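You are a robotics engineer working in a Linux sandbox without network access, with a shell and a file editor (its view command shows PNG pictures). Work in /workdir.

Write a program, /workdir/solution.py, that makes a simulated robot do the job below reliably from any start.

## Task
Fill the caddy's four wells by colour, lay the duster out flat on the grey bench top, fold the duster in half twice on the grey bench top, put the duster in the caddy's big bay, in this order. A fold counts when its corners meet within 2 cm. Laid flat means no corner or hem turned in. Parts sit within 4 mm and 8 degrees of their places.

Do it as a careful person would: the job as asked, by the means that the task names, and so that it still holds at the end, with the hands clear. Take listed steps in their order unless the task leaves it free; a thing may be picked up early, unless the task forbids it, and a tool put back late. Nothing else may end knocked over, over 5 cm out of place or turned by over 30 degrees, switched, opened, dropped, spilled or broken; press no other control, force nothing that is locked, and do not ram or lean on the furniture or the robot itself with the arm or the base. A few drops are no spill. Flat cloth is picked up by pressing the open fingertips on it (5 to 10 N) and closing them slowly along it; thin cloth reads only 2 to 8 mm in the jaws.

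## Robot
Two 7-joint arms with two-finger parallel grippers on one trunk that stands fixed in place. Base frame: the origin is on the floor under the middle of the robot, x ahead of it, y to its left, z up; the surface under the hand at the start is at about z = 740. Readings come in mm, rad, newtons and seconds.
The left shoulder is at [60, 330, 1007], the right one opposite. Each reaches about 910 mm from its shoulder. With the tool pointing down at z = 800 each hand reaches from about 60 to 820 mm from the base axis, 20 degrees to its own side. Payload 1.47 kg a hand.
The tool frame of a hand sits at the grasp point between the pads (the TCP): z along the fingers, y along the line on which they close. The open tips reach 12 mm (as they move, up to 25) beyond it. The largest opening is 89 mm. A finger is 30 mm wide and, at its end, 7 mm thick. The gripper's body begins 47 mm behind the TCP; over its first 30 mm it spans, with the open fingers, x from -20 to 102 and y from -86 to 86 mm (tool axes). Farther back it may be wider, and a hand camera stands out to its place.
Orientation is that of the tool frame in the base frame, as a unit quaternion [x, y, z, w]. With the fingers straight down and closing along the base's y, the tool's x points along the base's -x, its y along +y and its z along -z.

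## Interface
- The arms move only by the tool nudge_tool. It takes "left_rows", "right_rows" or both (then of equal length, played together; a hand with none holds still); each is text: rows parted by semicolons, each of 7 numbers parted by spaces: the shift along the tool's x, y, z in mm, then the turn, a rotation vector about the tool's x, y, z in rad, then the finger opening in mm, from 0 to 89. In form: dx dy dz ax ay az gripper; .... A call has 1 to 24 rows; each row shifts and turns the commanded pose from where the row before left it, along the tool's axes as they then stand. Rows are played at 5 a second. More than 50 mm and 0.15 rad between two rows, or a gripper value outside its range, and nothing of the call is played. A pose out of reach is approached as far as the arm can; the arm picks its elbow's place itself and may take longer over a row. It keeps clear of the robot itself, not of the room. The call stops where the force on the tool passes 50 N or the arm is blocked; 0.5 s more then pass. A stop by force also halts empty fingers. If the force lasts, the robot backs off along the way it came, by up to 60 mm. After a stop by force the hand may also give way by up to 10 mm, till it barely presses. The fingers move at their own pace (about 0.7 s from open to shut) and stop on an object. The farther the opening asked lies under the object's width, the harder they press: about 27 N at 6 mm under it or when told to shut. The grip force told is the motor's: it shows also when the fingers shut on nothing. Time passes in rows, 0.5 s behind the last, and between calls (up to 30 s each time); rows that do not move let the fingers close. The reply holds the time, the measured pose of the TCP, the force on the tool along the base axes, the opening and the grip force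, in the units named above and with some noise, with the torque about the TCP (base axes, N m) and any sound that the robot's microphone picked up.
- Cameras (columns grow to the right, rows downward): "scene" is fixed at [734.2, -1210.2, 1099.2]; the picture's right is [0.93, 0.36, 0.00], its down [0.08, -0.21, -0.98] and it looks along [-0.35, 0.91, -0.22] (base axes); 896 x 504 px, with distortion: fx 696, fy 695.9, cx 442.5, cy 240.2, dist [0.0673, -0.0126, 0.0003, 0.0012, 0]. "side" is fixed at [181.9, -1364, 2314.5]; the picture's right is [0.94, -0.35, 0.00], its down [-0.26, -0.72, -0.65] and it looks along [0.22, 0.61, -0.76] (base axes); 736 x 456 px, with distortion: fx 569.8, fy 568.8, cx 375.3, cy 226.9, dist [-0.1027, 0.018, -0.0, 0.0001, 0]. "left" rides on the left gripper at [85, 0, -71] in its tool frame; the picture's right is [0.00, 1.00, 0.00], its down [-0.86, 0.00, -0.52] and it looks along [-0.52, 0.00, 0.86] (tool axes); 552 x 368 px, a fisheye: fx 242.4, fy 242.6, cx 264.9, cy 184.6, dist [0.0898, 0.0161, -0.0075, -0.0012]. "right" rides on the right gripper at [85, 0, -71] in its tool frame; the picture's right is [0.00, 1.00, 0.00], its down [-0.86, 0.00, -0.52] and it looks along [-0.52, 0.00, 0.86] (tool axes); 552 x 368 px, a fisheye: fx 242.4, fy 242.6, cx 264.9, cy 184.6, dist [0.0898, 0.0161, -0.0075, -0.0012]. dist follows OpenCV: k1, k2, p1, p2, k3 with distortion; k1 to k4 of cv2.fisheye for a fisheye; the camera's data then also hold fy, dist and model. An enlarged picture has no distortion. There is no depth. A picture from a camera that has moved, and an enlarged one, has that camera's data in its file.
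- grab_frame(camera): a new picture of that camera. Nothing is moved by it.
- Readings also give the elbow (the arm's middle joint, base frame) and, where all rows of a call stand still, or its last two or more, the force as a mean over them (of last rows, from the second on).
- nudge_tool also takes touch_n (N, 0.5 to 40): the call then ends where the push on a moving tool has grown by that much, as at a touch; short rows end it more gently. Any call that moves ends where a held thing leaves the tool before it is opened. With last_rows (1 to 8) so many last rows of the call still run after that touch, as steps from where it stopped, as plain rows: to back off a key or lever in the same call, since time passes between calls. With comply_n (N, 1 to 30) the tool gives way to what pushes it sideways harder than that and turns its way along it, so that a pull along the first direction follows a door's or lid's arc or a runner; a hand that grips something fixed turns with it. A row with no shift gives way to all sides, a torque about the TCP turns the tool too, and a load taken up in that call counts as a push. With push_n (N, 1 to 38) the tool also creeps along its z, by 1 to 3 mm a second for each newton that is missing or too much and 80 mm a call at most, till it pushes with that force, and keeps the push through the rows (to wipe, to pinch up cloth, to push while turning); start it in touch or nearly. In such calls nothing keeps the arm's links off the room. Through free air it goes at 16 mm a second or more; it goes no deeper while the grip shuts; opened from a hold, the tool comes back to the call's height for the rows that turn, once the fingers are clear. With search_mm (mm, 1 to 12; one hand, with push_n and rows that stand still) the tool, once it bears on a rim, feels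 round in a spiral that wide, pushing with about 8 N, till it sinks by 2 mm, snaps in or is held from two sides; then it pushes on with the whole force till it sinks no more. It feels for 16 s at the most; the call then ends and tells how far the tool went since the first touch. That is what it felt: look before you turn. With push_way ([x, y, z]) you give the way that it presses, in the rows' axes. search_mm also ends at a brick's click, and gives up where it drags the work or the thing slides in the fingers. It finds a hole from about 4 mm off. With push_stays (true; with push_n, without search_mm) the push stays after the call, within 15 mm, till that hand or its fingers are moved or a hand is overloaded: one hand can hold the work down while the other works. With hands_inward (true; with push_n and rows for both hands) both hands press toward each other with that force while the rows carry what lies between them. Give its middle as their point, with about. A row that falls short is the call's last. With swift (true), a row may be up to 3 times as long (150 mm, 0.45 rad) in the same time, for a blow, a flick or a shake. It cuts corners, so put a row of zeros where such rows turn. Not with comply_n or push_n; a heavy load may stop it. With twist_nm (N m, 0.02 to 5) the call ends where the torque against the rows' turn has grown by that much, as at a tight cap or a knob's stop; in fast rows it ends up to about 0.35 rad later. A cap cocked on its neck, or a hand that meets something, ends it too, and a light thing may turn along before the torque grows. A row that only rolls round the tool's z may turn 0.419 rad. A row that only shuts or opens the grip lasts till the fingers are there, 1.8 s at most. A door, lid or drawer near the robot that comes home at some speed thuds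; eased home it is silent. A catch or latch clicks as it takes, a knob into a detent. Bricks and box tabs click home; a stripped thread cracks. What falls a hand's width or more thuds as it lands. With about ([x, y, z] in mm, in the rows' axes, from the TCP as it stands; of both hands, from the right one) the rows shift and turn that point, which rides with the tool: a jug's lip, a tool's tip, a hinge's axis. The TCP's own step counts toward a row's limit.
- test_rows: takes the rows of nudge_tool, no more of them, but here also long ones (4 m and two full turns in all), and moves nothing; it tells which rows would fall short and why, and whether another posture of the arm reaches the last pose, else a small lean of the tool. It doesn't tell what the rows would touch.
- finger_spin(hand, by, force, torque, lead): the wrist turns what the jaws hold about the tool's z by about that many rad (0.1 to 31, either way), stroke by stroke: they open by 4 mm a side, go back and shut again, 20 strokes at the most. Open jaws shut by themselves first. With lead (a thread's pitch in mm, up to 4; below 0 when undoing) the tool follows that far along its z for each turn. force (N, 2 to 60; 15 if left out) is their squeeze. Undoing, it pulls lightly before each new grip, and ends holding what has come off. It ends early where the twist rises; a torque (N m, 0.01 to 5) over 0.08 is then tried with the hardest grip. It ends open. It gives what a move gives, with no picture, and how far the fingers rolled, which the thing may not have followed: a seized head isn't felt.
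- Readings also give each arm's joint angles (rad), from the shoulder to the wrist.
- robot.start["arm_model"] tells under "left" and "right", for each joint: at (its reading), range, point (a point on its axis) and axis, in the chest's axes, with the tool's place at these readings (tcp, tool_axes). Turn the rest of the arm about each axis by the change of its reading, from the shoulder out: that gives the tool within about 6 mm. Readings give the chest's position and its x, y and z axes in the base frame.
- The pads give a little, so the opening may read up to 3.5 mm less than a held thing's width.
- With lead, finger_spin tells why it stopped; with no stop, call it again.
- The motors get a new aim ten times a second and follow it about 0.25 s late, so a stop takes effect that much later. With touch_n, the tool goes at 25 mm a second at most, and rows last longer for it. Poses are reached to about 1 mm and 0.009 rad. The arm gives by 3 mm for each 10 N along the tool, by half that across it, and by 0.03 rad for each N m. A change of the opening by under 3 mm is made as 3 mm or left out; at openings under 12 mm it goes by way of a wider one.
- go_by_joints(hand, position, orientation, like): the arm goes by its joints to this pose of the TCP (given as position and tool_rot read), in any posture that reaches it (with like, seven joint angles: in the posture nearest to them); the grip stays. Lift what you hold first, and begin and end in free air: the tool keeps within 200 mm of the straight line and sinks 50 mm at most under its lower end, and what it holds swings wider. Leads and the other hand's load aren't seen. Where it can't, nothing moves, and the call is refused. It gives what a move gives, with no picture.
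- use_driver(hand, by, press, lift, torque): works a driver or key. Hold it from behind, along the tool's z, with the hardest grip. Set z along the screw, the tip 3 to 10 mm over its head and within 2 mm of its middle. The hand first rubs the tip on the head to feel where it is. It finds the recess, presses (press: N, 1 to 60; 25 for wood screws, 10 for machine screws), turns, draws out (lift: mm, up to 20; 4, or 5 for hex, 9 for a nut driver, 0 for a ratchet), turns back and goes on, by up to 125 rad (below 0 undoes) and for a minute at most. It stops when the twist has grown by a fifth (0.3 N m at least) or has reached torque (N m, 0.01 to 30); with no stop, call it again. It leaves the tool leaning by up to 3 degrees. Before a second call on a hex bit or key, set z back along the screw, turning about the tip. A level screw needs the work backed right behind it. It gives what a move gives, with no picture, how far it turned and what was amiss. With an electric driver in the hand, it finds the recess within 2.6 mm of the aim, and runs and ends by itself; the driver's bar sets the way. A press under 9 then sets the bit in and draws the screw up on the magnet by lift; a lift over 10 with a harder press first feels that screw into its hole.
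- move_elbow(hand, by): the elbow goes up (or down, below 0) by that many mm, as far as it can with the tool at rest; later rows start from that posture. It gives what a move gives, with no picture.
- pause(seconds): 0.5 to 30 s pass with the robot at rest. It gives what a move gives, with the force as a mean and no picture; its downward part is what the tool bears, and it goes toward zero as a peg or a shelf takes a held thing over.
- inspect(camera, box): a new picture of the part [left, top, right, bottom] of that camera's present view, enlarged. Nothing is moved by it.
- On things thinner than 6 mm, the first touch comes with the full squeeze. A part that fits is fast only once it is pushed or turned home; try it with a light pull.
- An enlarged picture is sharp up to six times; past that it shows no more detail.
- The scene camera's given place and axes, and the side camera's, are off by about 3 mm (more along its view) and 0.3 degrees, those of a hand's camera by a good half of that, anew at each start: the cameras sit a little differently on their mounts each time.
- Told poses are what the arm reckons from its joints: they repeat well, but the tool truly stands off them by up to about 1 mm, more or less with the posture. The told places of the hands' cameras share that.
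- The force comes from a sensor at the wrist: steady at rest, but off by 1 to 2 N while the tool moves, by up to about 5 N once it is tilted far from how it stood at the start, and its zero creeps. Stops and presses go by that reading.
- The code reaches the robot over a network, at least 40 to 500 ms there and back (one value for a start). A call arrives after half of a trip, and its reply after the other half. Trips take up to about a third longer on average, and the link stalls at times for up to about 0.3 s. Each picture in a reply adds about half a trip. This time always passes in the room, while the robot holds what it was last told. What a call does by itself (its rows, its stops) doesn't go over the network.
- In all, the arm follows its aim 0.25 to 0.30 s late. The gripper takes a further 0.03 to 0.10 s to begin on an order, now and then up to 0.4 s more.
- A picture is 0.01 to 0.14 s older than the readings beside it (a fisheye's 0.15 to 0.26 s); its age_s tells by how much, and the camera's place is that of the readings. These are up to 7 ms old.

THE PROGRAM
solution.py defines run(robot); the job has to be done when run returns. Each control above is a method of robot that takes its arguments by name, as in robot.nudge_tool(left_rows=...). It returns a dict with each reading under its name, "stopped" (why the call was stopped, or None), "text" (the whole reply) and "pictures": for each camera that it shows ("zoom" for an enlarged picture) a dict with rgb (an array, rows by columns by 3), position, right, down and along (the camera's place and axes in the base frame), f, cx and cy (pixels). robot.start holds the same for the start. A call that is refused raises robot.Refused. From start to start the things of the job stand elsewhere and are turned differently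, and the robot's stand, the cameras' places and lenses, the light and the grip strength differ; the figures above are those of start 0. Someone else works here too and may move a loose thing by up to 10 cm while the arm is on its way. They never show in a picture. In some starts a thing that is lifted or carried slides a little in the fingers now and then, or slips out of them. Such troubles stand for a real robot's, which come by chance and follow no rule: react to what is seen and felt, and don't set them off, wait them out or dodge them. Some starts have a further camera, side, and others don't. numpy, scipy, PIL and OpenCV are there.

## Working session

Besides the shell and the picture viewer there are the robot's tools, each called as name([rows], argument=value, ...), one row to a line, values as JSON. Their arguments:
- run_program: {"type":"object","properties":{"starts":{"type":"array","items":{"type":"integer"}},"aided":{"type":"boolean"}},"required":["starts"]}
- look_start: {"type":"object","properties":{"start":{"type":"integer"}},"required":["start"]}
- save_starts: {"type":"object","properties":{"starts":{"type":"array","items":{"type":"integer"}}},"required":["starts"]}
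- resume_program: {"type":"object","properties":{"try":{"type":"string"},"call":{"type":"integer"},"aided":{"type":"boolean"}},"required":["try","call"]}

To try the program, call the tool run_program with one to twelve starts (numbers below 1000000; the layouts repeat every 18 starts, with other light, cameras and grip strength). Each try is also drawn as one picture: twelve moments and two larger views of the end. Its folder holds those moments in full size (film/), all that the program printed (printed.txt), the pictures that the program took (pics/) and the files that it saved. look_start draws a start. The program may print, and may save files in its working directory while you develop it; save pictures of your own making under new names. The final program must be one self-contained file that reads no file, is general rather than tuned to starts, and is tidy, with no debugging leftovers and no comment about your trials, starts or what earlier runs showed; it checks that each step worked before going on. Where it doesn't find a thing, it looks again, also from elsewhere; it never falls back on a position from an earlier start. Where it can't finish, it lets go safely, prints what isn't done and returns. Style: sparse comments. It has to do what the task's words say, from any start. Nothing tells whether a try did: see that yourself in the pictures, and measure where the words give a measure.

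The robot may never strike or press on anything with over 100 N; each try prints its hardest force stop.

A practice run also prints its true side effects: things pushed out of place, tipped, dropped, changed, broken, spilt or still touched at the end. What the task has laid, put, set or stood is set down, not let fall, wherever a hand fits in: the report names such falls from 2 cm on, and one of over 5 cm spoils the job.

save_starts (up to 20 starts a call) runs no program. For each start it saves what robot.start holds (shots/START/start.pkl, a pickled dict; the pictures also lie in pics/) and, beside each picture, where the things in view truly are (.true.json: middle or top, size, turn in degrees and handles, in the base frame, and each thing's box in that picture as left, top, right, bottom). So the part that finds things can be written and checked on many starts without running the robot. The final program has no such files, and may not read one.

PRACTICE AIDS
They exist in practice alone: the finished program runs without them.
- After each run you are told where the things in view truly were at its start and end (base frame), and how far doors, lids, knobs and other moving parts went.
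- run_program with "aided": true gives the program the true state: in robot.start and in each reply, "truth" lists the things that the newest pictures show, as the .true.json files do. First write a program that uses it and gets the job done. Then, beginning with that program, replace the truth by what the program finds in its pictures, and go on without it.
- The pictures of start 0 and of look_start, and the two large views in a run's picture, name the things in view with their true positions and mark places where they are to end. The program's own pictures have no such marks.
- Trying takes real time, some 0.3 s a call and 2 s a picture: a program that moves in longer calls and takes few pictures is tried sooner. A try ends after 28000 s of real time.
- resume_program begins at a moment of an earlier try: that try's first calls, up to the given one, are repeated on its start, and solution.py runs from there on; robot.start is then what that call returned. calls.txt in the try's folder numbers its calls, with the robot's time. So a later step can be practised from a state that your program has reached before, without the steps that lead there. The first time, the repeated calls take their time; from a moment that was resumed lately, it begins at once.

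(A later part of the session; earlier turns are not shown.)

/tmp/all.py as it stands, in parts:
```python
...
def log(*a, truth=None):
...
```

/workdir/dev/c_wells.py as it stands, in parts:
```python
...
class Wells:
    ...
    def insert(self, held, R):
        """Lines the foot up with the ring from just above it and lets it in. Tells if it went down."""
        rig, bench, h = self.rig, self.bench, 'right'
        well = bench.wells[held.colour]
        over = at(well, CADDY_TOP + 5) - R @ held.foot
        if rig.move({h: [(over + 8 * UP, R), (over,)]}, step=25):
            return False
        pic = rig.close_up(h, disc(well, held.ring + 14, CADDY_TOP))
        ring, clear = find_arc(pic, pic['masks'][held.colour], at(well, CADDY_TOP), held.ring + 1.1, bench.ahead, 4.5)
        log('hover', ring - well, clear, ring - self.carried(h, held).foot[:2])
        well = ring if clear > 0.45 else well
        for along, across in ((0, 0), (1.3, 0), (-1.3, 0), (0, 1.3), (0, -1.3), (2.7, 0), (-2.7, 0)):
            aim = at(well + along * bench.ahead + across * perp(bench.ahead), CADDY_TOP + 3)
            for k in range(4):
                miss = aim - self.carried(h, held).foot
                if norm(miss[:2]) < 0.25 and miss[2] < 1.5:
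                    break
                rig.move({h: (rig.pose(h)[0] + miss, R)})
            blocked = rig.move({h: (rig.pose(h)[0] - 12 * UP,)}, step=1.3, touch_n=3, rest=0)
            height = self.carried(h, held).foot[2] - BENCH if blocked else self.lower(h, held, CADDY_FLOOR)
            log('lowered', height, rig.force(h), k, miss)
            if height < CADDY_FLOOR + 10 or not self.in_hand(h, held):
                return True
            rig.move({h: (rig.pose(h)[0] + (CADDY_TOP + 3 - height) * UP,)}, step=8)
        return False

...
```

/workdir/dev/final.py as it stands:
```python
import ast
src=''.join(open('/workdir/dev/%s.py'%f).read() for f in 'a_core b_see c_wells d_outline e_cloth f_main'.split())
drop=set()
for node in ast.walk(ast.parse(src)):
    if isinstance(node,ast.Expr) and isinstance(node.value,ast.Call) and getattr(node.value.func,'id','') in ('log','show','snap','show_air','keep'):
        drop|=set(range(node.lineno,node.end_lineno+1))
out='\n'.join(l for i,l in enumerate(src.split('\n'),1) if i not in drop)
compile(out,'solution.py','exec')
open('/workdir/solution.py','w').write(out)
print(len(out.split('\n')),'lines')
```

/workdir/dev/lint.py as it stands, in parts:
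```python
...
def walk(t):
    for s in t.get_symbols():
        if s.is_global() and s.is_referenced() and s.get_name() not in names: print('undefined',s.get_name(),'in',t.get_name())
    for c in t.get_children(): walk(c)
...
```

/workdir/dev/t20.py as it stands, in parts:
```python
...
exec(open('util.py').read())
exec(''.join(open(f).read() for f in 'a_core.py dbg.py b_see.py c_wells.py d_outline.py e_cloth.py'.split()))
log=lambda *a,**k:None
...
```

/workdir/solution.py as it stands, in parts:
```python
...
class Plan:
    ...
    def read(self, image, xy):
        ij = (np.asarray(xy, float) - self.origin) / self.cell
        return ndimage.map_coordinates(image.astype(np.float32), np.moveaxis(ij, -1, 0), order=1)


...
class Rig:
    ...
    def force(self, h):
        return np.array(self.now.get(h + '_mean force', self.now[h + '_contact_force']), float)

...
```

```bash
cd /workdir/dev; cat b_see.py d_outline.py
```

```text
# ---------------------------------------------------------------- the caddy and the things for its wells

CADDY_TOP, CADDY_FLOOR = 30.0, 3.5
# parts: bottom, top, lower radius, upper radius, shade; grip: height of the TCP on the thing; ring: its well's ring
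THINGS = {
    'red': dict(name='polish jar', grip=60, width=45, ring=24.3, parts=[
        (0, 24, 22, 22, 'pale'), (24, 43, 22, 22, 'red'), (43, 57, 22.5, 22.5, 'red')]),
    'green': dict(name='dust brush', grip=62, width=18, ring=11.2, parts=[
        (0, 65, 9, 9, 'green'), (65, 75, 8.3, 8.3, 'metal'), (75, 92, 7.3, 10, 'dark'), (92, 100, 10, 6, 'dark')]),
    'yellow': dict(name='swab tube', grip=98, width=27, ring=15.2, parts=[
        (0, 29, 13, 13, 'pale'), (29, 77, 13, 13, 'yellow'), (77, 84, 13, 13, 'pale'), (84, 98, 13.5, 13.5, 'yellow')]),
    'blue': dict(name='screen spray', grip=88, width=34, ring=19.7, parts=[
        (0, 33, 17, 17, 'pale'), (33, 80, 17, 17, 'blue'), (80, 84, 17, 17, 'pale'), (84, 95, 17, 9, 'pale'),
        (95, 107, 10, 10, 'blue'), (107, 120, 6.5, 6.5, 'pale')]),
}
SHADES = ['none', 'metal', 'pale', 'dark', 'red', 'green', 'yellow', 'blue']
CIRCLE = np.array([way(a) for a in range(0, 360, 15)])


class Thing:
    """One of the things for the wells at a pose: the middle of its foot, and its axis from there."""

    def __init__(self, colour, foot, axis=UP):
        self.colour, self.foot, self.axis = colour, foot, axis
        self.__dict__.update(THINGS[colour])
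        self.height, self.radius = self.parts[-1][1], self.parts[0][2]
        self.middle = foot + self.height / 2 * axis
        self.xy, self.upright = self.middle[:2], axis[2] > 0.98

    def moved(self, M, source, target):
        return Thing(self.colour, target + M @ (self.foot - source), M @ self.axis)

    def rims(self):
        u = unit(np.cross(self.axis, vec(0.6, 0.8, 0.1)))
        ring = CIRCLE @ np.array([u, np.cross(self.axis, u)])
        return np.array([np.vstack([self.foot + z0 * self.axis + r0 * ring, self.foot + z1 * self.axis + r1 * ring])
                         for z0, z1, r0, r1, _ in self.parts])

    def points(self):
        return self.rims().reshape(-1, 3)

    def gap(self, points):
        """How far these points stay from the thing and from the space under it."""
        d = points - self.middle
        if self.upright:
            return np.maximum(np.linalg.norm(d[:, :2], axis=1) - self.radius - 1, d[:, 2] - self.height / 2).min()
        along = d @ self.axis
        return np.maximum(np.linalg.norm(d - along[:, None] * self.axis, axis=1) - self.radius, abs(along) - self.height / 2).min()

    def window(self, pic, spare):
        uv = project(pic, self.points())
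        pad = spare * pic['f'] / norm(self.middle - pic['position']) + 2
        size = np.array(pic['rgb'].shape[1::-1])
        lo = np.clip(uv.min(0) - pad, 0, size - 2).astype(int)
        hi = np.clip(uv.max(0) + pad, lo + 1, size).astype(int)
        return np.s_[lo[1]:hi[1], lo[0]:hi[0]]

    def draw(self, pic, window):
        """The thing's shades as a picture would show them."""
        drawn = np.zeros(pic['rgb'][window].shape[:2], np.uint8)
        eye = (pic['position'] - self.foot) @ self.axis
        outlines = np.clip((project(pic, self.rims()) - (window[1].start, window[0].start)) * 16, -1e6, 1e6)
        for part, uv in sorted(zip(self.parts, outlines), key=lambda v: -abs((v[0][0] + v[0][1]) / 2 - eye)):
            cv2.fillConvexPoly(drawn, cv2.convexHull(uv.astype(np.int32)), SHADES.index(part[4]), shift=4)
        return drawn

    def likeness(self, pic, window=None):
        """Overlap, from 0 to 1, between the thing's colours and those seen."""
        window = window or self.window(pic, 8)
        drawn, shows = self.draw(pic, window), ~finger_mask(pic)[window]
        shared = either = 0
        for shade in {part[4] for part in self.parts} - {'pale', 'metal'}:
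            a, b = (drawn == SHADES.index(shade)) & shows, pic['masks'][shade][window] & shows
            shared, either = shared + np.count_nonzero(a & b), either + np.count_nonzero(a | b)
        return shared / max(either, 0.6 * np.count_nonzero(drawn == SHADES.index(self.colour)), 1)

    def pale_shows(self, pic):
        """How much brighter than their surroundings the thing's white parts are seen, as a share."""
        window = self.window(pic, 12)
        drawn, val = self.draw(pic, window), pic['hsv'][2][window]
        inside, around = val[drawn == SHADES.index('pale')], val[drawn == 0]
        return np.percentile(inside, 75) / np.percentile(around, 75) - 1 if len(inside) and len(around) else 0.0

    def fitted(self, pics, shifts=np.eye(3)[:2], turns=(), pivot=None, steps=(7.0, 1.5)):
        """The best match that these shifts and turns reach, as (thing, likeness)."""
        thing, n = self, len(shifts)
        for step in steps:
            windows = [thing.window(pic, 6 + 1.5 * step) for pic in pics]
            centre = thing.middle if pivot is None else pivot

            def varied(v):
                M = cv2.Rodrigues(np.radians(1.3 * v[n:] @ np.reshape(turns, (-1, 3))))[0]
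                return thing.moved(M, centre, centre + v[:n] @ shifts)

            def misfit(v):
                other = varied(v)
                return -np.mean([other.likeness(pic, window) for pic, window in zip(pics, windows)])
            simplex = step * np.eye(n + len(turns) + 1, n + len(turns), -1)
            best = optimize.minimize(misfit, simplex[0], method='Nelder-Mead',
                                     options=dict(initial_simplex=simplex, xatol=step / 12, fatol=1, maxfev=260))
            thing = varied(best.x)
        return thing, -best.fun


def finger_mask(pic):
    """The gripper's own black parts: dark patches that run into the picture's border."""
    if 'fingers' not in pic:
        labels, _ = ndimage.label(pic['masks']['dark'])
        edge = np.unique(np.r_[labels[-1], labels[:, 0], labels[:, -1]])
        pic['fingers'] = np.isin(labels, edge[edge > 0])
    return pic['fingers']


def blobs(mask, least):
    n, labels, stats, middles = cv2.connectedComponentsWithStats(mask.astype(np.uint8))
    return [(labels == i, middles[i]) for i in 1 + np.argsort(-stats[1:, 4])[:8] if stats[i, 4] >= least]


def patches_of(pic, colour, bench):
    least = 50 * (pic['f'] / (pic['position'][2] - BENCH)) ** 2
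    return [uv for _, uv in blobs(ndimage.binary_closing(pic['masks'][colour], iterations=2), least)
            if bench.holds(on_level(pic, uv, 45))][:4]


def find_standing(pic, colour, bench, guess=None):
    """The best match for a standing thing in a picture, as (thing, likeness)."""
    seeds = [Thing(colour, bench.resting(on_level(pic, uv, (part[0] + part[1]) / 2), 0))
             for uv in patches_of(pic, colour, bench) for part in THINGS[colour]['parts'] if part[4] == colour]
    fits = [seed.fitted([pic]) for seed in seeds + [guess] * bool(guess and guess.upright)]
    return max(fits, key=lambda f: f[1], default=(None, 0.0))


def recognise(pic, colour, bench, guess=None):
    """The best match for a thing in a picture, standing or else fallen over, as (thing, likeness)."""
    best = find_standing(pic, colour, bench, guess)
    if best[1] > 0.84:
        return best
    model, patches = Thing(colour, np.zeros(3)), patches_of(pic, colour, bench)
    mark = next((part[0] + part[1]) / 2 for part in model.parts if part[4] == colour)
    seeds = [Thing(colour, bench.resting(on_level(pic, uv, model.radius), model.radius) - mark * axis, axis)
             for uv in patches for axis in (np.r_[way(a), 0] for a in range(0, 360, 30))]
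    fits = [seed.fitted([pic], turns=[UP]) for seed in sorted(seeds, key=lambda t: -t.likeness(pic))[:5]]
    fits += [Thing(colour, bench.resting(on_level(pic, uv, 30), model.height), -UP).fitted([pic]) for uv in patches]
    fallen = max(fits, key=lambda f: f[1] + 0.5 * np.clip(f[0].pale_shows(pic), -0.15, 0.15), default=best)
    return fallen if fallen[1] > best[1] + 0.08 else best


def caddy_candidates(pic):
    plan = Plan((650, -150), (400, 550), 4.0, CADDY_TOP / 2)
    patches = blobs(ndimage.binary_opening(plan.take(pic, pic['masks']['navy']) > 0.5, iterations=2), 800)
    patches.sort(key=lambda b: abs(math.log(b[0].sum() * plan.cell ** 2 / (200 * 260))))
    return [plan.xy[mask].mean(0) for mask, _ in patches[:3]]


def find_ring(pic, colour, near, within):
    """The middle of a well's coloured ring and the share of the ring that shows."""
    radius = THINGS[colour]['ring']
    plan = Plan(near, within + radius, 1.0, CADDY_TOP)
    seen, navy = plan.take(pic, pic['masks'][colour]), plan.take(pic, pic['masks']['navy'])
    k = int((radius + 8) / plan.cell)
    r = np.hypot(*np.mgrid[-k:k + 1, -k:k + 1]) * plan.cell

    def share(image, zone):
        return cv2.filter2D(image, -1, (zone / zone.sum()).astype(np.float32))
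    score = share(seen, abs(r - radius) < 1.3) - share(seen, abs(r - radius) > 4)
    score *= share(navy, (r > radius + 3) & (r < radius + 8)) > 0.3
    xy = plan.xy[np.unravel_index(score.argmax(), score.shape)]
    points = on_level(pic, np.argwhere(pic['masks'][colour])[:, ::-1], CADDY_TOP)
    for band in (3.5, 2.5, 2.0):
        points = points[abs(np.linalg.norm(points - xy, axis=1) - radius) < band + 1]
        if len(points) < 12 or score.max() < 0.1:
            return None, 0.0
        xy = optimize.least_squares(lambda v: np.linalg.norm(points - v[:2], axis=1) - v[2], [*xy, radius],
                                    bounds=([-2e3, -2e3, radius - 0.6], [2e3, 2e3, radius + 0.6])).x[:2]
    d = points - xy
    return xy, len(np.unique((np.arctan2(d[:, 1], d[:, 0]) + np.pi) * 12 // np.pi % 24)) / 24


def find_arc(pic, image, near, radius, facing, within):
    """The middle of a level circle, from the arc on one side where an image falls off outward."""
    plan = Plan(near, within + radius + 4, 0.2, near[2] - BENCH)
    k = int((radius + 3) / plan.cell)
    x, y = np.mgrid[-k:k + 1, -k:k + 1] * plan.cell
    out = np.hypot(x, y) - radius
    arc = x * facing[0] + y * facing[1] > 0.6 * np.hypot(x, y)
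    inside, outside = (arc * (out * sign > 0) * np.exp(-(out / width) ** 2) for sign, width in ((-1, 0.9), (1, 1.5)))
    score = cv2.filter2D(plan.take(pic, image), -1, (inside / inside.sum() - outside / outside.sum()).astype(np.float32))
    score[np.linalg.norm(plan.xy - near[:2], axis=2) > within] = 0
    return plan.xy[np.unravel_index(score.argmax(), score.shape)], score.max()


def find_foot(pic, thing, facing):
    """Where the foot of a thing is that hangs over the big bay, and how clearly it shows."""
    window = thing.window(pic, 10)
    navy = np.median(pic['rgb'][window][pic['masks']['navy'][window]], 0)
    unlike = np.linalg.norm(pic['rgb'] - navy, axis=2) / norm(navy)
    return find_arc(pic, unlike, thing.foot, thing.radius, facing, 7)


def bare_bench(pic, plan):
    """Where a picture shows the bench's plain grey top."""
    _, sat, val = pic['hsv']
    grey = plan.take(pic, val * (sat < 0.1))
    return grey > 0.72 * np.median(grey[grey > 0.45])


def find_front_edge(pic, near):
    """x of the bench's front edge: a long step in colour, on the robot's side of a place, with bare bench beyond it."""
    plan = Plan(near - (220, 0), (220, 260), 2.0, 0)
    colour = np.log(plan.take(pic, pic['rgb']) + 8)
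    step = np.abs(np.roll(colour, 2, 0) - np.roll(colour, -2, 0)).max(2)
    beyond = np.roll(ndimage.minimum_filter1d(bare_bench(pic, plan), 21, 0), -14, 0)
    support = ((step > 0.1) & beyond).mean(1)[3:-25]
    if support.max() < 0.25:
        return None
    return plan.xy[1 + np.flatnonzero(support > 0.7 * support.max())[-1], 0, 0]


# ---------------------------------------------------------------- the duster's outline

DUSTER = 300.0


def fit_line(points):
    middle = points.mean(0)
    d = np.linalg.svd(points - middle, full_matrices=False)[2][0]
    return middle, d * np.sign(d @ (points[-1] - points[0]))


def cross(a, b):
    return a[..., 0] * b[..., 1] - a[..., 1] * b[..., 0]


class Tip:
    """A convex corner of an outline, with the straight runs that leave it."""

    def __init__(self, rim, i):
        self.index, self.xy = i, rim[i]
        sides = [rim[(i + s * np.arange(len(rim) // 2)) % len(rim)] for s in (-1, 1)]
        lines = [fit_line(side[4:24]) for side in sides]
        self.back, self.forth = lines[0][1], lines[1][1]
        self.angle = math.degrees(math.acos(np.clip(self.back @ self.forth, -1, 1)))
        self.rough = max(abs(cross(d, side[4:24] - m)).max() for side, (m, d) in zip(sides, lines))
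        meet = lines[0][0] + self.back * cross(lines[1][0] - lines[0][0], self.forth) / (cross(self.back, self.forth) + 1e-9)
        self.blunt = norm(meet - self.xy)
        self.square = math.exp(-((self.angle - 88) / 19) ** 2 - (self.blunt / 14) ** 2 - (self.rough / 6) ** 2)


class Site:
    """A point of the rim that a hand might take, with the ways in which the rim runs on from it."""

    def __init__(self, outline, i, tip=None):
        self.xy, self.clean, self.square = outline.rim[i], outline.clean[i], tip.square if tip else 0.0
        self.back, self.forth = (tip.back, tip.forth) if tip else (-outline.forth[i], outline.forth[i])


class Outline:
    """The duster's rim as seen from above, counter-clockwise with a point every 2 mm."""

    def __init__(self, plan, mask):
        contour = max(cv2.findContours(mask.astype(np.uint8), cv2.RETR_EXTERNAL, cv2.CHAIN_APPROX_NONE)[0], key=len)
        rim = ndimage.gaussian_filter1d(plan.xy[contour[:, 0, 1], contour[:, 0, 0]], 1.2, axis=0, mode='wrap')
        if cross(rim, np.roll(rim, -1, 0)).sum() < 0:
            rim = rim[::-1]
        rim = np.vstack([rim, rim[:1]])
        run = np.r_[0, np.cumsum(np.linalg.norm(np.diff(rim, axis=0), axis=1))]
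        self.rim = rim = np.stack([np.interp(np.arange(0, run[-1], 2.0), run, c) for c in rim.T], 1)
        self.plan, self.mask = plan, ndimage.binary_fill_holes(mask)
        self.share = self.mask.sum() * plan.cell ** 2 / DUSTER ** 2
        self.middle = plan.xy[self.mask].mean(0)
        a, b = rim - np.roll(rim, 10, 0), np.roll(rim, -10, 0) - rim
        bend = np.arctan2(cross(a, b), (a * b).sum(1))
        peaks = (bend > 0.5) & (bend == ndimage.maximum_filter1d(bend, 21, mode='wrap'))
        self.tips = [Tip(rim, i) for i in np.flatnonzero(peaks)]
        self.forth = np.array([unit(d) for d in np.roll(rim, -7, 0) - np.roll(rim, 7, 0)])
        self.inward = self.forth[:, ::-1] * (-1, 1)

    def judge(self, red, bare):
        """Rates the rim: a single flat layer darkens the bench beside it hardly at all and has no edges behind it."""
        def blur(image, where, mm):
            weight = cv2.GaussianBlur(where.astype(np.float32), (0, 0), mm / self.plan.cell)
            return cv2.GaussianBlur(image * where, (0, 0), mm / self.plan.cell) / (weight + 1e-6)
        away = ndimage.distance_transform_edt(~self.mask) * self.plan.cell
        lit = self.plan.read(blur(red, bare & (away > 20) & (away < 45), 14), self.rim - 22 * self.inward)
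        beside = np.mean([self.plan.read(red, self.rim - d * self.inward) for d in (4, 5, 6, 7)], 0)
        self.halo = ndimage.uniform_filter1d(np.clip(1 - beside / (lit + 1e-6), 0, 0.3) + (lit < 20), 9, mode='wrap')
        shade = blur(np.log(red + 8), ndimage.binary_erosion(self.mask, iterations=2), 1.6)
        steep = np.hypot(*np.gradient(shade, self.plan.cell)) > 0.011
        self.creases = steep & ndimage.binary_erosion(self.mask, iterations=4)
        self.ruffled = blur(self.creases.astype(np.float32), self.mask, 11)
        behind = self.plan.read(self.ruffled, self.rim + 16 * self.inward)
        self.clean = ndimage.uniform_filter1d(np.exp(-(self.halo / 0.105) ** 2), 19, mode='wrap') * np.exp(-behind / 0.3)

    def sites(self):
        plain = [i for i in range(0, len(self.rim), 7) if all(norm(self.rim[i] - t.xy) > 30 for t in self.tips)]
        return [Site(self, t.index, t) for t in self.tips] + [Site(self, i) for i in plain]

    def covers(self, xy):
        return self.plan.read(self.mask, np.atleast_2d(xy)) > 0.5

    def box(self):
        """The corners of the smallest rectangle round the rim."""
        return cv2.boxPoints(cv2.minAreaRect(self.rim.astype(np.float32))).astype(float)

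    def size(self):
        box = self.box()
        return sorted((norm(box[1] - box[0]), norm(box[2] - box[1])))

    def sides(self):
        """The middles of the four sides of a roughly rectangular rim, counter-clockwise."""
        n = len(self.rim)
        ends = sorted(np.linalg.norm(self.rim - c, axis=1).argmin() for c in self.box())
        return [self.rim[(a + np.arange((b - a) % n + 1)) % n] for a, b in zip(ends, ends[1:] + ends[:1])]

    def lines(self):
        return [fit_line(side[len(side) // 8:-len(side) // 8]) for side in self.sides()]

    def corners(self):
        """Where the four straightened sides meet."""
        lines = self.lines()
        return np.array([m + d * cross(n - m, e) / (cross(d, e) + 1e-9)
                         for (m, d), (n, e) in zip(lines, lines[1:] + lines[:1])])

    def lengths(self):
        corners = self.corners()
        return np.linalg.norm(corners - np.roll(corners, 1, 0), axis=1)

    def gaps(self):
        """How far the rim falls short of each corner."""
        return np.array([np.linalg.norm(self.rim - c, axis=1).min() for c in self.corners()])

    def ears(self):
        """Which corners are turned in."""
        gaps, rough = self.gaps(), vec(*[min(self.tips, key=lambda t: norm(t.xy - c)).rough for c in self.corners()])
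        shaded = vec(*[self.creased(c, 32) for c in self.corners()])
        return (gaps > 9) | (gaps > 5) & (rough > 3.1) | (gaps > 7.5) & (shaded > 22)

    def creased(self, near=(0, 0), radius=np.inf):
        """The area of the creases, in all or round a place."""
        return self.plan.cell ** 2 * np.sum(np.linalg.norm(self.plan.xy[self.creases] - near, axis=1) < radius)

    def flaws(self):
        """How badly each corner lies, from 0 to 1."""
        corners, lengths = self.corners(), self.lengths()
        short = np.clip(DUSTER - 9 - np.minimum(lengths, np.roll(lengths, -1)), 0, 12)
        shaded = [1 - self.clean[np.linalg.norm(self.rim - c, axis=1) < 70].mean() for c in corners]
        creased = np.array([self.creased(c, 110) for c in corners])
        return np.minimum(self.ears() + creased / 600 + short * (0.02 + 0.08 * vec(*shaded)), 1)


def find_duster(pic, near, level=0.0):
    """The duster's outline in a picture from above, and whether all of it shows."""
    plan = Plan(near, 360, 1.5, level + 1)
    seen = ndimage.binary_opening(plan.take(pic, pic['masks']['orange']) > 0.5)
    patches = blobs(ndimage.binary_closing(seen, iterations=2), 1500)
    if not patches:
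        return None, False
    sat = plan.take(pic, pic['hsv'][1])
    mask = max(patches, key=lambda b: np.maximum(sat[b[0]] - 0.55, 0).sum())[0]
    low = np.arange(len(pic['rgb']))[:, None] > pic['cy'] + 0.1 * pic['f']
    open_view = plan.take(pic, ~(finger_mask(pic) & low)) > 0.5
    open_view[[0, -1]] = open_view[:, [0, -1]] = False
    outline = Outline(plan, mask)
    outline.judge(plan.take(pic, pic['rgb'][..., 0]), plan.take(pic, pic['masks']['pale']) > 0.9)
    return outline, np.count_nonzero(ndimage.binary_dilation(mask, iterations=3) & ~open_view) < 12


def carve(top, pics):
    """Points, 4 mm apart, of the space that the duster takes up as it hangs from a place, and its lowest corner."""
    points = top + np.moveaxis(np.mgrid[-140:141:4, -140:141:4, -440:-90:4], 0, -1)
    votes, blunt = np.zeros(points.shape[:3], int), np.zeros(points.shape[:3])
    for pic in pics:
        hue, sat, val = pic['hsv']
        cloth = ndimage.binary_fill_holes(ndimage.binary_closing((hue > 0) & (hue < 28) & (sat > 0.36) & (val > 0.14), iterations=2))
        where = np.moveaxis(project(pic, points)[..., ::-1], -1, 0)
        votes += ndimage.map_coordinates(np.where(cloth, 1, np.where(finger_mask(pic), 0, -9)), where, order=0)
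        blunt += ndimage.map_coordinates(cv2.GaussianBlur(cloth.astype(np.float32), (0, 0), 13), where, order=1, cval=1)
    labels, _ = ndimage.label(votes >= 2, np.ones((3, 3, 3)))
    inside = labels == 1 + np.bincount(labels.ravel(), minlength=2)[1:].argmax()
    if inside.sum() < 200:
        return None, None
    shape = points[inside]
    cost = shape[:, 2] + 150 * blunt[inside] + 0.3 * np.linalg.norm(shape[:, :2] - top[:2], axis=1)
    return shape, shape[cost < cost.min() + 5].mean(0)
```

```bash
cd /workdir/dev; python3 lint.py; cd ..; python3 - <<'E'
import ast
src=open('solution.py').read()
t=ast.parse(src)
for f in ast.walk(t):
    if isinstance(f,ast.FunctionDef):
        st={n.id for n in ast.walk(f) if isinstance(n,ast.Name) and isinstance(n.ctx,ast.Store)}|{a.arg for a in f.args.args}
        ld={n.id for n in ast.walk(f) if isinstance(n,ast.Name) and isinstance(n.ctx,ast.Load)}
        u=st-ld-{'_','self'}
        if u: print(f.name,f.lineno,u)
attrs_st={n.attr for n in ast.walk(t) if isinstance(n,ast.Attribute) and isinstance(n.ctx,ast.Store)}
attrs_ld={n.attr for n in ast.walk(t) if isinstance(n,ast.Attribute) and isinstance(n.ctx,ast.Load)}
print('attrs never read',attrs_st-attrs_ld)
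print([ (i+1,len(l)) for i,l in enumerate(src.split('\n')) if len(l)>135])
E
grep -n "truth\|open(\|imwrite\|print(" solution.py; nproc
```

```text
blobs 505 {'n'}
insert 925 {'k'}
attrs never read set()
[(1414, 136), (1965, 136)]
2055:        print('Stopped: %s. Not done: %s.' % (why, ', '.join(left)))
2
```

```bash
cd /workdir/dev; python3 - <<'E'
def sub(f,a,b):
    s=open(f).read(); assert s.count(a)==1,(f,a,s.count(a)); open(f,'w').write(s.replace(a,b))
sub('b_see.py','n, labels, stats, middles = cv2','_, labels, stats, middles = cv2')
sub('c_wells.py','for k in range(4):\n                miss','for _ in range(4):\n                miss')
sub('c_wells.py',"log('lowered', height, rig.force(h), k, miss)","log('lowered', height, rig.force(h), miss)")
E
python3 final.py; python3 lint.py; cp ../solution.py old/final_a.py; python3 -c "
import importlib.util,sys
sys.path.insert(0,'/workdir')
import solution; print('ok')"; rm -rf /workdir/__pycache__
```

```text
2061 lines
ok
```

run_program(starts=[87,88,89,90,91,92,93,94,95,96], aided=false)

```text
start 87: the program ran to its end; ended at 880 s after 387 calls; force stops 0; side effects: none; picture: runs/064_start87/film.png
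truly, at the start (base frame, mm): screen spray middle [488.0, -541.0, 800.0], turned 26.0 degrees; swab tube middle [562.0, -182.0, 789.0], turned -115.0 degrees; dust brush middle [593.0, -109.0, 790.0], turned -73.0 degrees; polish jar middle [537.0, -101.0, 768.0], turned 7.0 degrees; duster middle [681.0, 301.0, 763.0], its own corners [[687.0, 413.0, 745.0], [737.0, 333.0, 745.0], [617.0, 189.0, 741.0], [641.0, 355.0, 741.0]], 25% lying open; grey bench top top [785.0, 20.0, 740.0], turned -90.0 degrees; caddy's big bay top [638.0, -325.0, 744.0], turned -90.0 degrees
truly, at the end (base frame, mm): screen spray middle [764.0, -254.0, 804.0], turned 53.0 degrees; swab tube middle [763.0, -302.0, 793.0], turned -132.0 degrees; dust brush middle [765.0, -343.0, 794.0], turned -117.0 degrees; polish jar middle [762.0, -392.0, 772.0], turned 34.0 degrees; duster middle [627.0, -339.0, 749.0], its own corners [[559.0, -410.0, 753.0], [559.0, -409.0, 747.0], [559.0, -409.0, 745.0], [563.0, -412.0, 745.0]], 25% lying open; grey bench top top [785.0, 20.0, 740.0], turned -90.0 degrees; caddy's big bay top [635.0, -325.0, 744.0], turned -91.0 degrees

start 88: the program ran to its end; ended at 501 s after 235 calls; force stops 0; side effects: none; picture: runs/064_start88/film.png
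truly, at the start (base frame, mm): screen spray middle [348.0, -315.0, 800.0], turned 95.0 degrees; swab tube middle [496.0, -69.0, 789.0], turned 11.0 degrees; dust brush middle [363.0, -176.0, 790.0], turned -58.0 degrees; polish jar middle [427.0, -51.0, 768.0], turned -177.0 degrees; duster middle [421.0, 231.0, 761.0], its own corners [[440.0, 339.0, 750.0], [478.0, 246.0, 743.0], [315.0, 158.0, 741.0], [378.0, 278.0, 741.0]], 21% lying open; grey bench top top [635.0, 20.0, 740.0], turned -90.0 degrees; caddy's big bay top [488.0, -325.0, 744.0], turned -90.0 degrees; cleaning caddy middle [520.0, -325.0, 755.0], turned -90.0 degrees
truly, at the end (base frame, mm): screen spray middle [617.0, -253.0, 804.0], turned 6.0 degrees; swab tube middle [617.0, -302.0, 793.0], turned -19.0 degrees; dust brush middle [618.0, -342.0, 794.0], turned -154.0 degrees; polish jar middle [618.0, -393.0, 772.0], turned 167.0 degrees; duster middle [480.0, -338.0, 749.0], its own corners [[415.0, -415.0, 749.0], [420.0, -414.0, 745.0], [404.0, -399.0, 745.0], [415.0, -414.0, 747.0]], 26% lying open; grey bench top top [635.0, 20.0, 740.0], turned -90.0 degrees; caddy's big bay top [488.0, -325.0, 744.0], turned -90.0 degrees; scrap tray middle [475.0, -698.0, 752.0], turned 0.0 degrees; new port board middle [418.0, -835.0, 757.0], turned -90.0 degrees; cleaning caddy middle [520.0, -325.0, 755.0], turned -90.0 degrees

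start 89: the program ran to its end; ended at 567 s after 244 calls; force stops 0; side effects: none; picture: runs/064_start89/film.png
truly, at the start (base frame, mm): screen spray middle [500.0, -417.0, 800.0], turned -86.0 degrees; swab tube middle [454.0, -198.0, 789.0], turned 37.0 degrees; dust brush middle [428.0, -71.0, 790.0], turned -52.0 degrees; polish jar middle [522.0, 6.0, 768.0], turned -8.0 degrees; duster middle [565.0, 372.0, 761.0], its own corners [[534.0, 457.0, 742.0], [608.0, 423.0, 745.0], [517.0, 247.0, 741.0], [519.0, 424.0, 742.0]], 25% lying open; grey bench top top [735.0, 70.0, 740.0], turned -90.0 degrees; caddy's big bay top [588.0, -275.0, 744.0], turned -90.0 degrees; cleaning caddy middle [620.0, -275.0, 755.0], turned -90.0 degrees
truly, at the end (base frame, mm): screen spray middle [717.0, -202.0, 804.0], turned -76.0 degrees; swab tube middle [717.0, -252.0, 793.0], turned 19.0 degrees; dust brush middle [718.0, -292.0, 794.0], turned -87.0 degrees; polish jar middle [717.0, -343.0, 772.0], turned -44.0 degrees; duster middle [577.0, -288.0, 748.0], its own corners [[506.0, -355.0, 750.0], [506.0, -355.0, 752.0], [510.0, -358.0, 751.0], [508.0, -357.0, 747.0]], 26% lying open; grey bench top top [735.0, 70.0, 740.0], turned -90.0 degrees; caddy's big bay top [588.0, -275.0, 744.0], turned -90.0 degrees; scrap tray middle [575.0, -648.0, 752.0], turned 0.0 degrees; new port board middle [518.0, -785.0, 757.0], turned -90.0 degrees

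start 90: the program ran to its end; ended at 560 s after 266 calls; force stops 0; side effects: none; picture: runs/064_start90/film.png
truly, at the start (base frame, mm): screen spray middle [337.0, -456.0, 800.0], turned 122.0 degrees; swab tube middle [368.0, -121.0, 789.0], turned -180.0 degrees; dust brush middle [317.0, -123.0, 790.0], turned -99.0 degrees; polish jar middle [344.0, -540.0, 768.0], turned 64.0 degrees; duster middle [518.0, 184.0, 758.0], its own corners [[518.0, 269.0, 756.0], [561.0, 202.0, 741.0], [414.0, 86.0, 741.0], [501.0, 249.0, 751.0]], 25% lying open; grey bench top top [635.0, -30.0, 740.0], turned -90.0 degrees; caddy's big bay top [488.0, -375.0, 744.0], turned -90.0 degrees; scrap tray middle [475.0, -748.0, 752.0], turned 0.0 degrees; new port board middle [418.0, -885.0, 757.0], turned -90.0 degrees; spares board middle [475.0, -885.0, 748.0], turned -90.0 degrees; fresh battery middle [501.0, -885.0, 757.0], turned -90.0 degrees
truly, at the end (base frame, mm): screen spray middle [616.0, -304.0, 804.0], turned -134.0 degrees; swab tube middle [617.0, -351.0, 793.0], turned 146.0 degrees; dust brush middle [617.0, -393.0, 794.0], turned -99.0 degrees; polish jar middle [617.0, -442.0, 772.0], turned 11.0 degrees; duster middle [474.0, -388.0, 748.0], its own corners [[404.0, -449.0, 757.0], [411.0, -457.0, 754.0], [404.0, -454.0, 754.0], [402.0, -457.0, 755.0]], 27% lying open; grey bench top top [635.0, -30.0, 740.0], turned -90.0 degrees; caddy's big bay top [488.0, -375.0, 744.0], turned -90.0 degrees; scrap tray middle [475.0, -748.0, 752.0], turned 0.0 degrees; cleaning caddy middle [520.0, -375.0, 755.0], turned -90.0 degrees

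start 91: the program ran to its end; ended at 2229 s after 790 calls; force stops 0; side effects: none; picture: runs/064_start91/film.png
truly, at the start (base frame, mm): screen spray middle [566.0, 109.0, 800.0], turned -114.0 degrees; swab tube middle [375.0, -103.0, 789.0], turned 167.0 degrees; dust brush middle [388.0, 96.0, 790.0], turned -101.0 degrees; polish jar middle [462.0, -364.0, 768.0], turned -142.0 degrees; duster middle [506.0, 381.0, 758.0], its own corners [[535.0, 467.0, 741.0], [573.0, 402.0, 748.0], [392.0, 319.0, 741.0], [487.0, 444.0, 741.0]], 24% lying open; grey bench top top [685.0, 170.0, 740.0], turned -90.0 degrees; caddy's big bay top [538.0, -175.0, 744.0], turned -90.0 degrees; cleaning caddy middle [570.0, -175.0, 755.0], turned -90.0 degrees
truly, at the end (base frame, mm): screen spray middle [667.0, -103.0, 804.0], turned -155.0 degrees; swab tube middle [667.0, -151.0, 793.0], turned 131.0 degrees; dust brush middle [668.0, -193.0, 794.0], turned -154.0 degrees; polish jar middle [667.0, -243.0, 772.0], turned -138.0 degrees; duster middle [579.0, 143.0, 742.0], its own corners [[724.0, 297.0, 741.0], [727.0, 6.0, 741.0], [440.0, -11.0, 745.0], [470.0, 258.0, 771.0]], 97% lying open; grey bench top top [685.0, 170.0, 740.0], turned -90.0 degrees; caddy's big bay top [538.0, -175.0, 744.0], turned -90.0 degrees; new port board middle [468.0, -685.0, 757.0], turned -90.0 degrees; scrap tray middle [525.0, -548.0, 752.0], turned 0.0 degrees; spares board middle [525.0, -685.0, 748.0], turned -90.0 degrees; fresh battery middle [551.0, -685.0, 757.0], turned -90.0 degrees
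Stopped: the duster could not be laid out flat. Not done: laying the duster out flat, the first fold, the second fold, putting the duster in the big bay.

start 92: the program ran to its end; ended at 559 s after 277 calls; force stops 0; side effects: none; picture: runs/064_start92/film.png
truly, at the start (base frame, mm): screen spray middle [371.0, -402.0, 800.0], turned -107.0 degrees; swab tube middle [371.0, -26.0, 789.0], turned 13.0 degrees; dust brush middle [448.0, -37.0, 790.0], turned -114.0 degrees; polish jar middle [354.0, 47.0, 768.0], turned 89.0 degrees; duster middle [443.0, 373.0, 760.0], its own corners [[432.0, 479.0, 741.0], [487.0, 405.0, 748.0], [377.0, 259.0, 741.0], [414.0, 422.0, 743.0]], 24% lying open; grey bench top top [635.0, 120.0, 740.0], turned -90.0 degrees; caddy's big bay top [488.0, -225.0, 744.0], turned -90.0 degrees; cleaning caddy middle [520.0, -225.0, 755.0], turned -90.0 degrees
truly, at the end (base frame, mm): screen spray middle [618.0, -152.0, 804.0], turned -13.0 degrees; swab tube middle [617.0, -201.0, 793.0], turned -31.0 degrees; dust brush middle [616.0, -242.0, 794.0], turned -130.0 degrees; polish jar middle [618.0, -292.0, 772.0], turned 9.0 degrees; duster middle [478.0, -235.0, 748.0], its own corners [[410.0, -308.0, 745.0], [408.0, -297.0, 753.0], [411.0, -310.0, 752.0], [409.0, -303.0, 749.0]], 26% lying open; grey bench top top [635.0, 120.0, 740.0], turned -90.0 degrees; caddy's big bay top [489.0, -225.0, 744.0], turned -90.0 degrees; scrap tray middle [475.0, -598.0, 752.0], turned 0.0 degrees; new port board middle [418.0, -735.0, 757.0], turned -90.0 degrees; fresh battery middle [501.0, -735.0, 757.0], turned -90.0 degrees; spares board middle [475.0, -735.0, 748.0], turned -90.0 degrees

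start 93: the program ran to its end; ended at 558 s after 244 calls; force stops 0; side effects: none; picture: runs/064_start93/film.png
truly, at the start (base frame, mm): screen spray middle [540.0, -474.0, 800.0], turned -111.0 degrees; swab tube middle [541.0, -168.0, 789.0], turned 96.0 degrees; dust brush middle [439.0, -160.0, 790.0], turned -111.0 degrees; polish jar middle [446.0, -286.0, 768.0], turned -95.0 degrees; duster middle [620.0, 328.0, 763.0], its own corners [[626.0, 426.0, 746.0], [672.0, 351.0, 743.0], [528.0, 239.0, 741.0], [592.0, 375.0, 781.0]], 17% lying open; grey bench top top [735.0, 20.0, 740.0], turned -90.0 degrees; caddy's big bay top [589.0, -325.0, 744.0], turned -90.0 degrees; cleaning caddy middle [620.0, -325.0, 755.0], turned -90.0 degrees
truly, at the end (base frame, mm): screen spray middle [717.0, -254.0, 804.0], turned -95.0 degrees; swab tube middle [718.0, -301.0, 793.0], turned 78.0 degrees; dust brush middle [717.0, -343.0, 794.0], turned -135.0 degrees; polish jar middle [718.0, -393.0, 772.0], turned -171.0 degrees; duster middle [574.0, -334.0, 748.0], its own corners [[502.0, -407.0, 749.0], [505.0, -398.0, 747.0], [504.0, -402.0, 745.0], [502.0, -397.0, 754.0]], 27% lying open; grey bench top top [735.0, 20.0, 740.0], turned -90.0 degrees; caddy's big bay top [589.0, -325.0, 744.0], turned -90.0 degrees; scrap tray middle [575.0, -698.0, 752.0], turned 0.0 degrees

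start 94: the program ran to its end; ended at 611 s after 238 calls; force stops 0; side effects: none; picture: runs/064_start94/film.png
truly, at the start (base frame, mm): screen spray middle [446.0, -302.0, 800.0], turned 163.0 degrees; swab tube middle [599.0, -120.0, 789.0], turned -100.0 degrees; dust brush middle [576.0, -69.0, 790.0], turned -128.0 degrees; polish jar middle [436.0, -18.0, 768.0], turned -1.0 degrees; duster middle [532.0, 388.0, 763.0], its own corners [[545.0, 486.0, 741.0], [590.0, 412.0, 742.0], [426.0, 300.0, 741.0], [521.0, 433.0, 797.0]], 18% lying open; grey bench top top [735.0, 70.0, 740.0], turned -90.0 degrees; caddy's big bay top [588.0, -275.0, 744.0], turned -90.0 degrees; cleaning caddy middle [620.0, -275.0, 755.0], turned -90.0 degrees
truly, at the end (base frame, mm): screen spray middle [717.0, -202.0, 804.0], turned 159.0 degrees; swab tube middle [716.0, -251.0, 793.0], turned -122.0 degrees; dust brush middle [718.0, -292.0, 794.0], turned -65.0 degrees; polish jar middle [717.0, -343.0, 772.0], turned -40.0 degrees; duster middle [576.0, -282.0, 748.0], its own corners [[507.0, -356.0, 748.0], [509.0, -343.0, 752.0], [511.0, -352.0, 745.0], [508.0, -354.0, 747.0]], 26% lying open; grey bench top top [735.0, 70.0, 740.0], turned -90.0 degrees; caddy's big bay top [588.0, -275.0, 744.0], turned -90.0 degrees; scrap tray middle [575.0, -648.0, 752.0], turned 0.0 degrees; new port board middle [518.0, -785.0, 757.0], turned -90.0 degrees

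start 95: the program ran to its end; ended at 663 s after 311 calls; force stops 0; side effects: none; picture: runs/064_start95/film.png
truly, at the start (base frame, mm): screen spray middle [431.0, -284.0, 800.0], turned -145.0 degrees; swab tube middle [548.0, -404.0, 789.0], turned -22.0 degrees; dust brush middle [455.0, -135.0, 790.0], turned -103.0 degrees; polish jar middle [532.0, -22.0, 768.0], turned 9.0 degrees; duster middle [590.0, 300.0, 760.0], its own corners [[593.0, 408.0, 741.0], [645.0, 334.0, 745.0], [521.0, 185.0, 741.0], [557.0, 359.0, 742.0]], 25% lying open; grey bench top top [735.0, 120.0, 740.0], turned -90.0 degrees; caddy's big bay top [588.0, -225.0, 744.0], turned -90.0 degrees; cleaning caddy middle [620.0, -225.0, 755.0], turned -90.0 degrees; scrap tray middle [575.0, -598.0, 752.0], turned 0.0 degrees
truly, at the end (base frame, mm): screen spray middle [717.0, -152.0, 804.0], turned -149.0 degrees; swab tube middle [718.0, -202.0, 793.0], turned -13.0 degrees; dust brush middle [718.0, -242.0, 794.0], turned -120.0 degrees; polish jar middle [717.0, -292.0, 772.0], turned -25.0 degrees; duster middle [575.0, -235.0, 748.0], its own corners [[504.0, -307.0, 751.0], [509.0, -299.0, 745.0], [511.0, -308.0, 749.0], [503.0, -304.0, 748.0]], 27% lying open; grey bench top top [735.0, 120.0, 740.0], turned -90.0 degrees; caddy's big bay top [588.0, -225.0, 744.0], turned -90.0 degrees; scrap tray middle [575.0, -598.0, 752.0], turned 0.0 degrees; new port board middle [518.0, -735.0, 757.0], turned -90.0 degrees

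start 96: the program ran to its end; ended at 1739 s after 665 calls; force stops 0; side effects: none; picture: runs/064_start96/film.png
truly, at the start (base frame, mm): screen spray middle [516.0, -205.0, 800.0], turned -105.0 degrees; swab tube middle [574.0, -26.0, 789.0], turned -76.0 degrees; dust brush middle [637.0, -53.0, 790.0], turned -124.0 degrees; polish jar middle [535.0, -364.0, 768.0], turned -99.0 degrees; duster middle [666.0, 370.0, 761.0], its own corners [[684.0, 479.0, 748.0], [723.0, 392.0, 744.0], [567.0, 286.0, 741.0], [638.0, 406.0, 786.0]], 18% lying open; grey bench top top [835.0, 70.0, 740.0], turned -90.0 degrees; caddy's big bay top [688.0, -275.0, 744.0], turned -90.0 degrees
truly, at the end (base frame, mm): screen spray middle [817.0, -204.0, 804.0], turned -121.0 degrees; swab tube middle [818.0, -251.0, 793.0], turned -99.0 degrees; dust brush middle [818.0, -292.0, 794.0], turned -147.0 degrees; polish jar middle [817.0, -342.0, 772.0], turned -121.0 degrees; duster middle [673.0, -286.0, 749.0], its own corners [[602.0, -354.0, 758.0], [608.0, -360.0, 749.0], [605.0, -352.0, 745.0], [617.0, -335.0, 745.0]], 27% lying open; grey bench top top [835.0, 70.0, 740.0], turned -90.0 degrees; caddy's big bay top [688.0, -275.0, 744.0], turned -90.0 degrees
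```

```bash
cd /workdir/runs; for d in 064_*; do echo $d $(ls $d/pics | grep -c png) $(stat -c %y $d/film.png | cut -c12-19) $(ls -tr $d/pics | head -1 | xargs -I{} stat -c %y $d/pics/{} | cut -c12-19) $(ls -t $d/pics | head -1 | xargs -I{} stat -c %y $d/pics/{} | cut -c12-19); done; ls 064_start91 064_start91/pics | head -30; head -c 600 064_start91/calls.txt
```

```text
064_start87 78 00:00:00 00:00:00 00:00:00
064_start88 57 00:00:00 00:00:00 00:00:00
064_start89 59 00:00:00 00:00:00 00:00:00
064_start90 63 00:00:00 00:00:00 00:00:00
064_start91 118 00:00:00 00:00:00 00:00:00
064_start92 65 00:00:00 00:00:00 00:00:00
064_start93 61 00:00:00 00:00:00 00:00:00
064_start94 58 00:00:00 00:00:00 00:00:00
064_start95 76 00:00:00 00:00:00 00:00:00
064_start96 133 00:00:00 00:00:00 00:00:00
064_start91:
calls.txt
film
film.png
pics
printed.txt
solution.py

064_start91/pics:
000_left.json
000_left.png
000_right.json
000_right.png
000_scene.json
000_scene.png
000_side.json
000_side.png
005_right.json
005_right.png
007_zoom.json
007_zoom.png
010_right.json
010_right.png
012_right.json
012_right.png
015_zoom.json
015_zoom.png
018_zoom.json
018_zoom.png
022_zoom.json
1 3.9 s go_by_joints
2 8.2 s go_by_joints
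3 9.4 s nudge_tool
4 9.7 s grab_frame
5 11.7 s nudge_tool
6 12.0 s inspect
7 14.5 s nudge_tool
8 14.8 s grab_frame
9 16.4 s nudge_tool
10 16.7 s grab_frame
11 20.4 s nudge_tool
12 20.7 s inspect
13 22.4 s nudge_tool
14 25.2 s nudge_tool
15 25.5 s inspect
16 27.3 s nudge_tool
17 30.0 s nudge_tool
18 30.3 s inspect
19 32.5 s nudge_tool
20 32.8 s inspect
21 34.2 s nudge_tool
22 35.4 s nudge_tool
23 36.6 s nudge_tool
24 37.9 s nudge_tool
25 40.7 s nudge_tool
26 43.2 s nudge_tool
27 44.7 s nudge_tool
28 46.7 s nudge_tool
29 47.0 s inspect
30 50.5 s nudge_to
```

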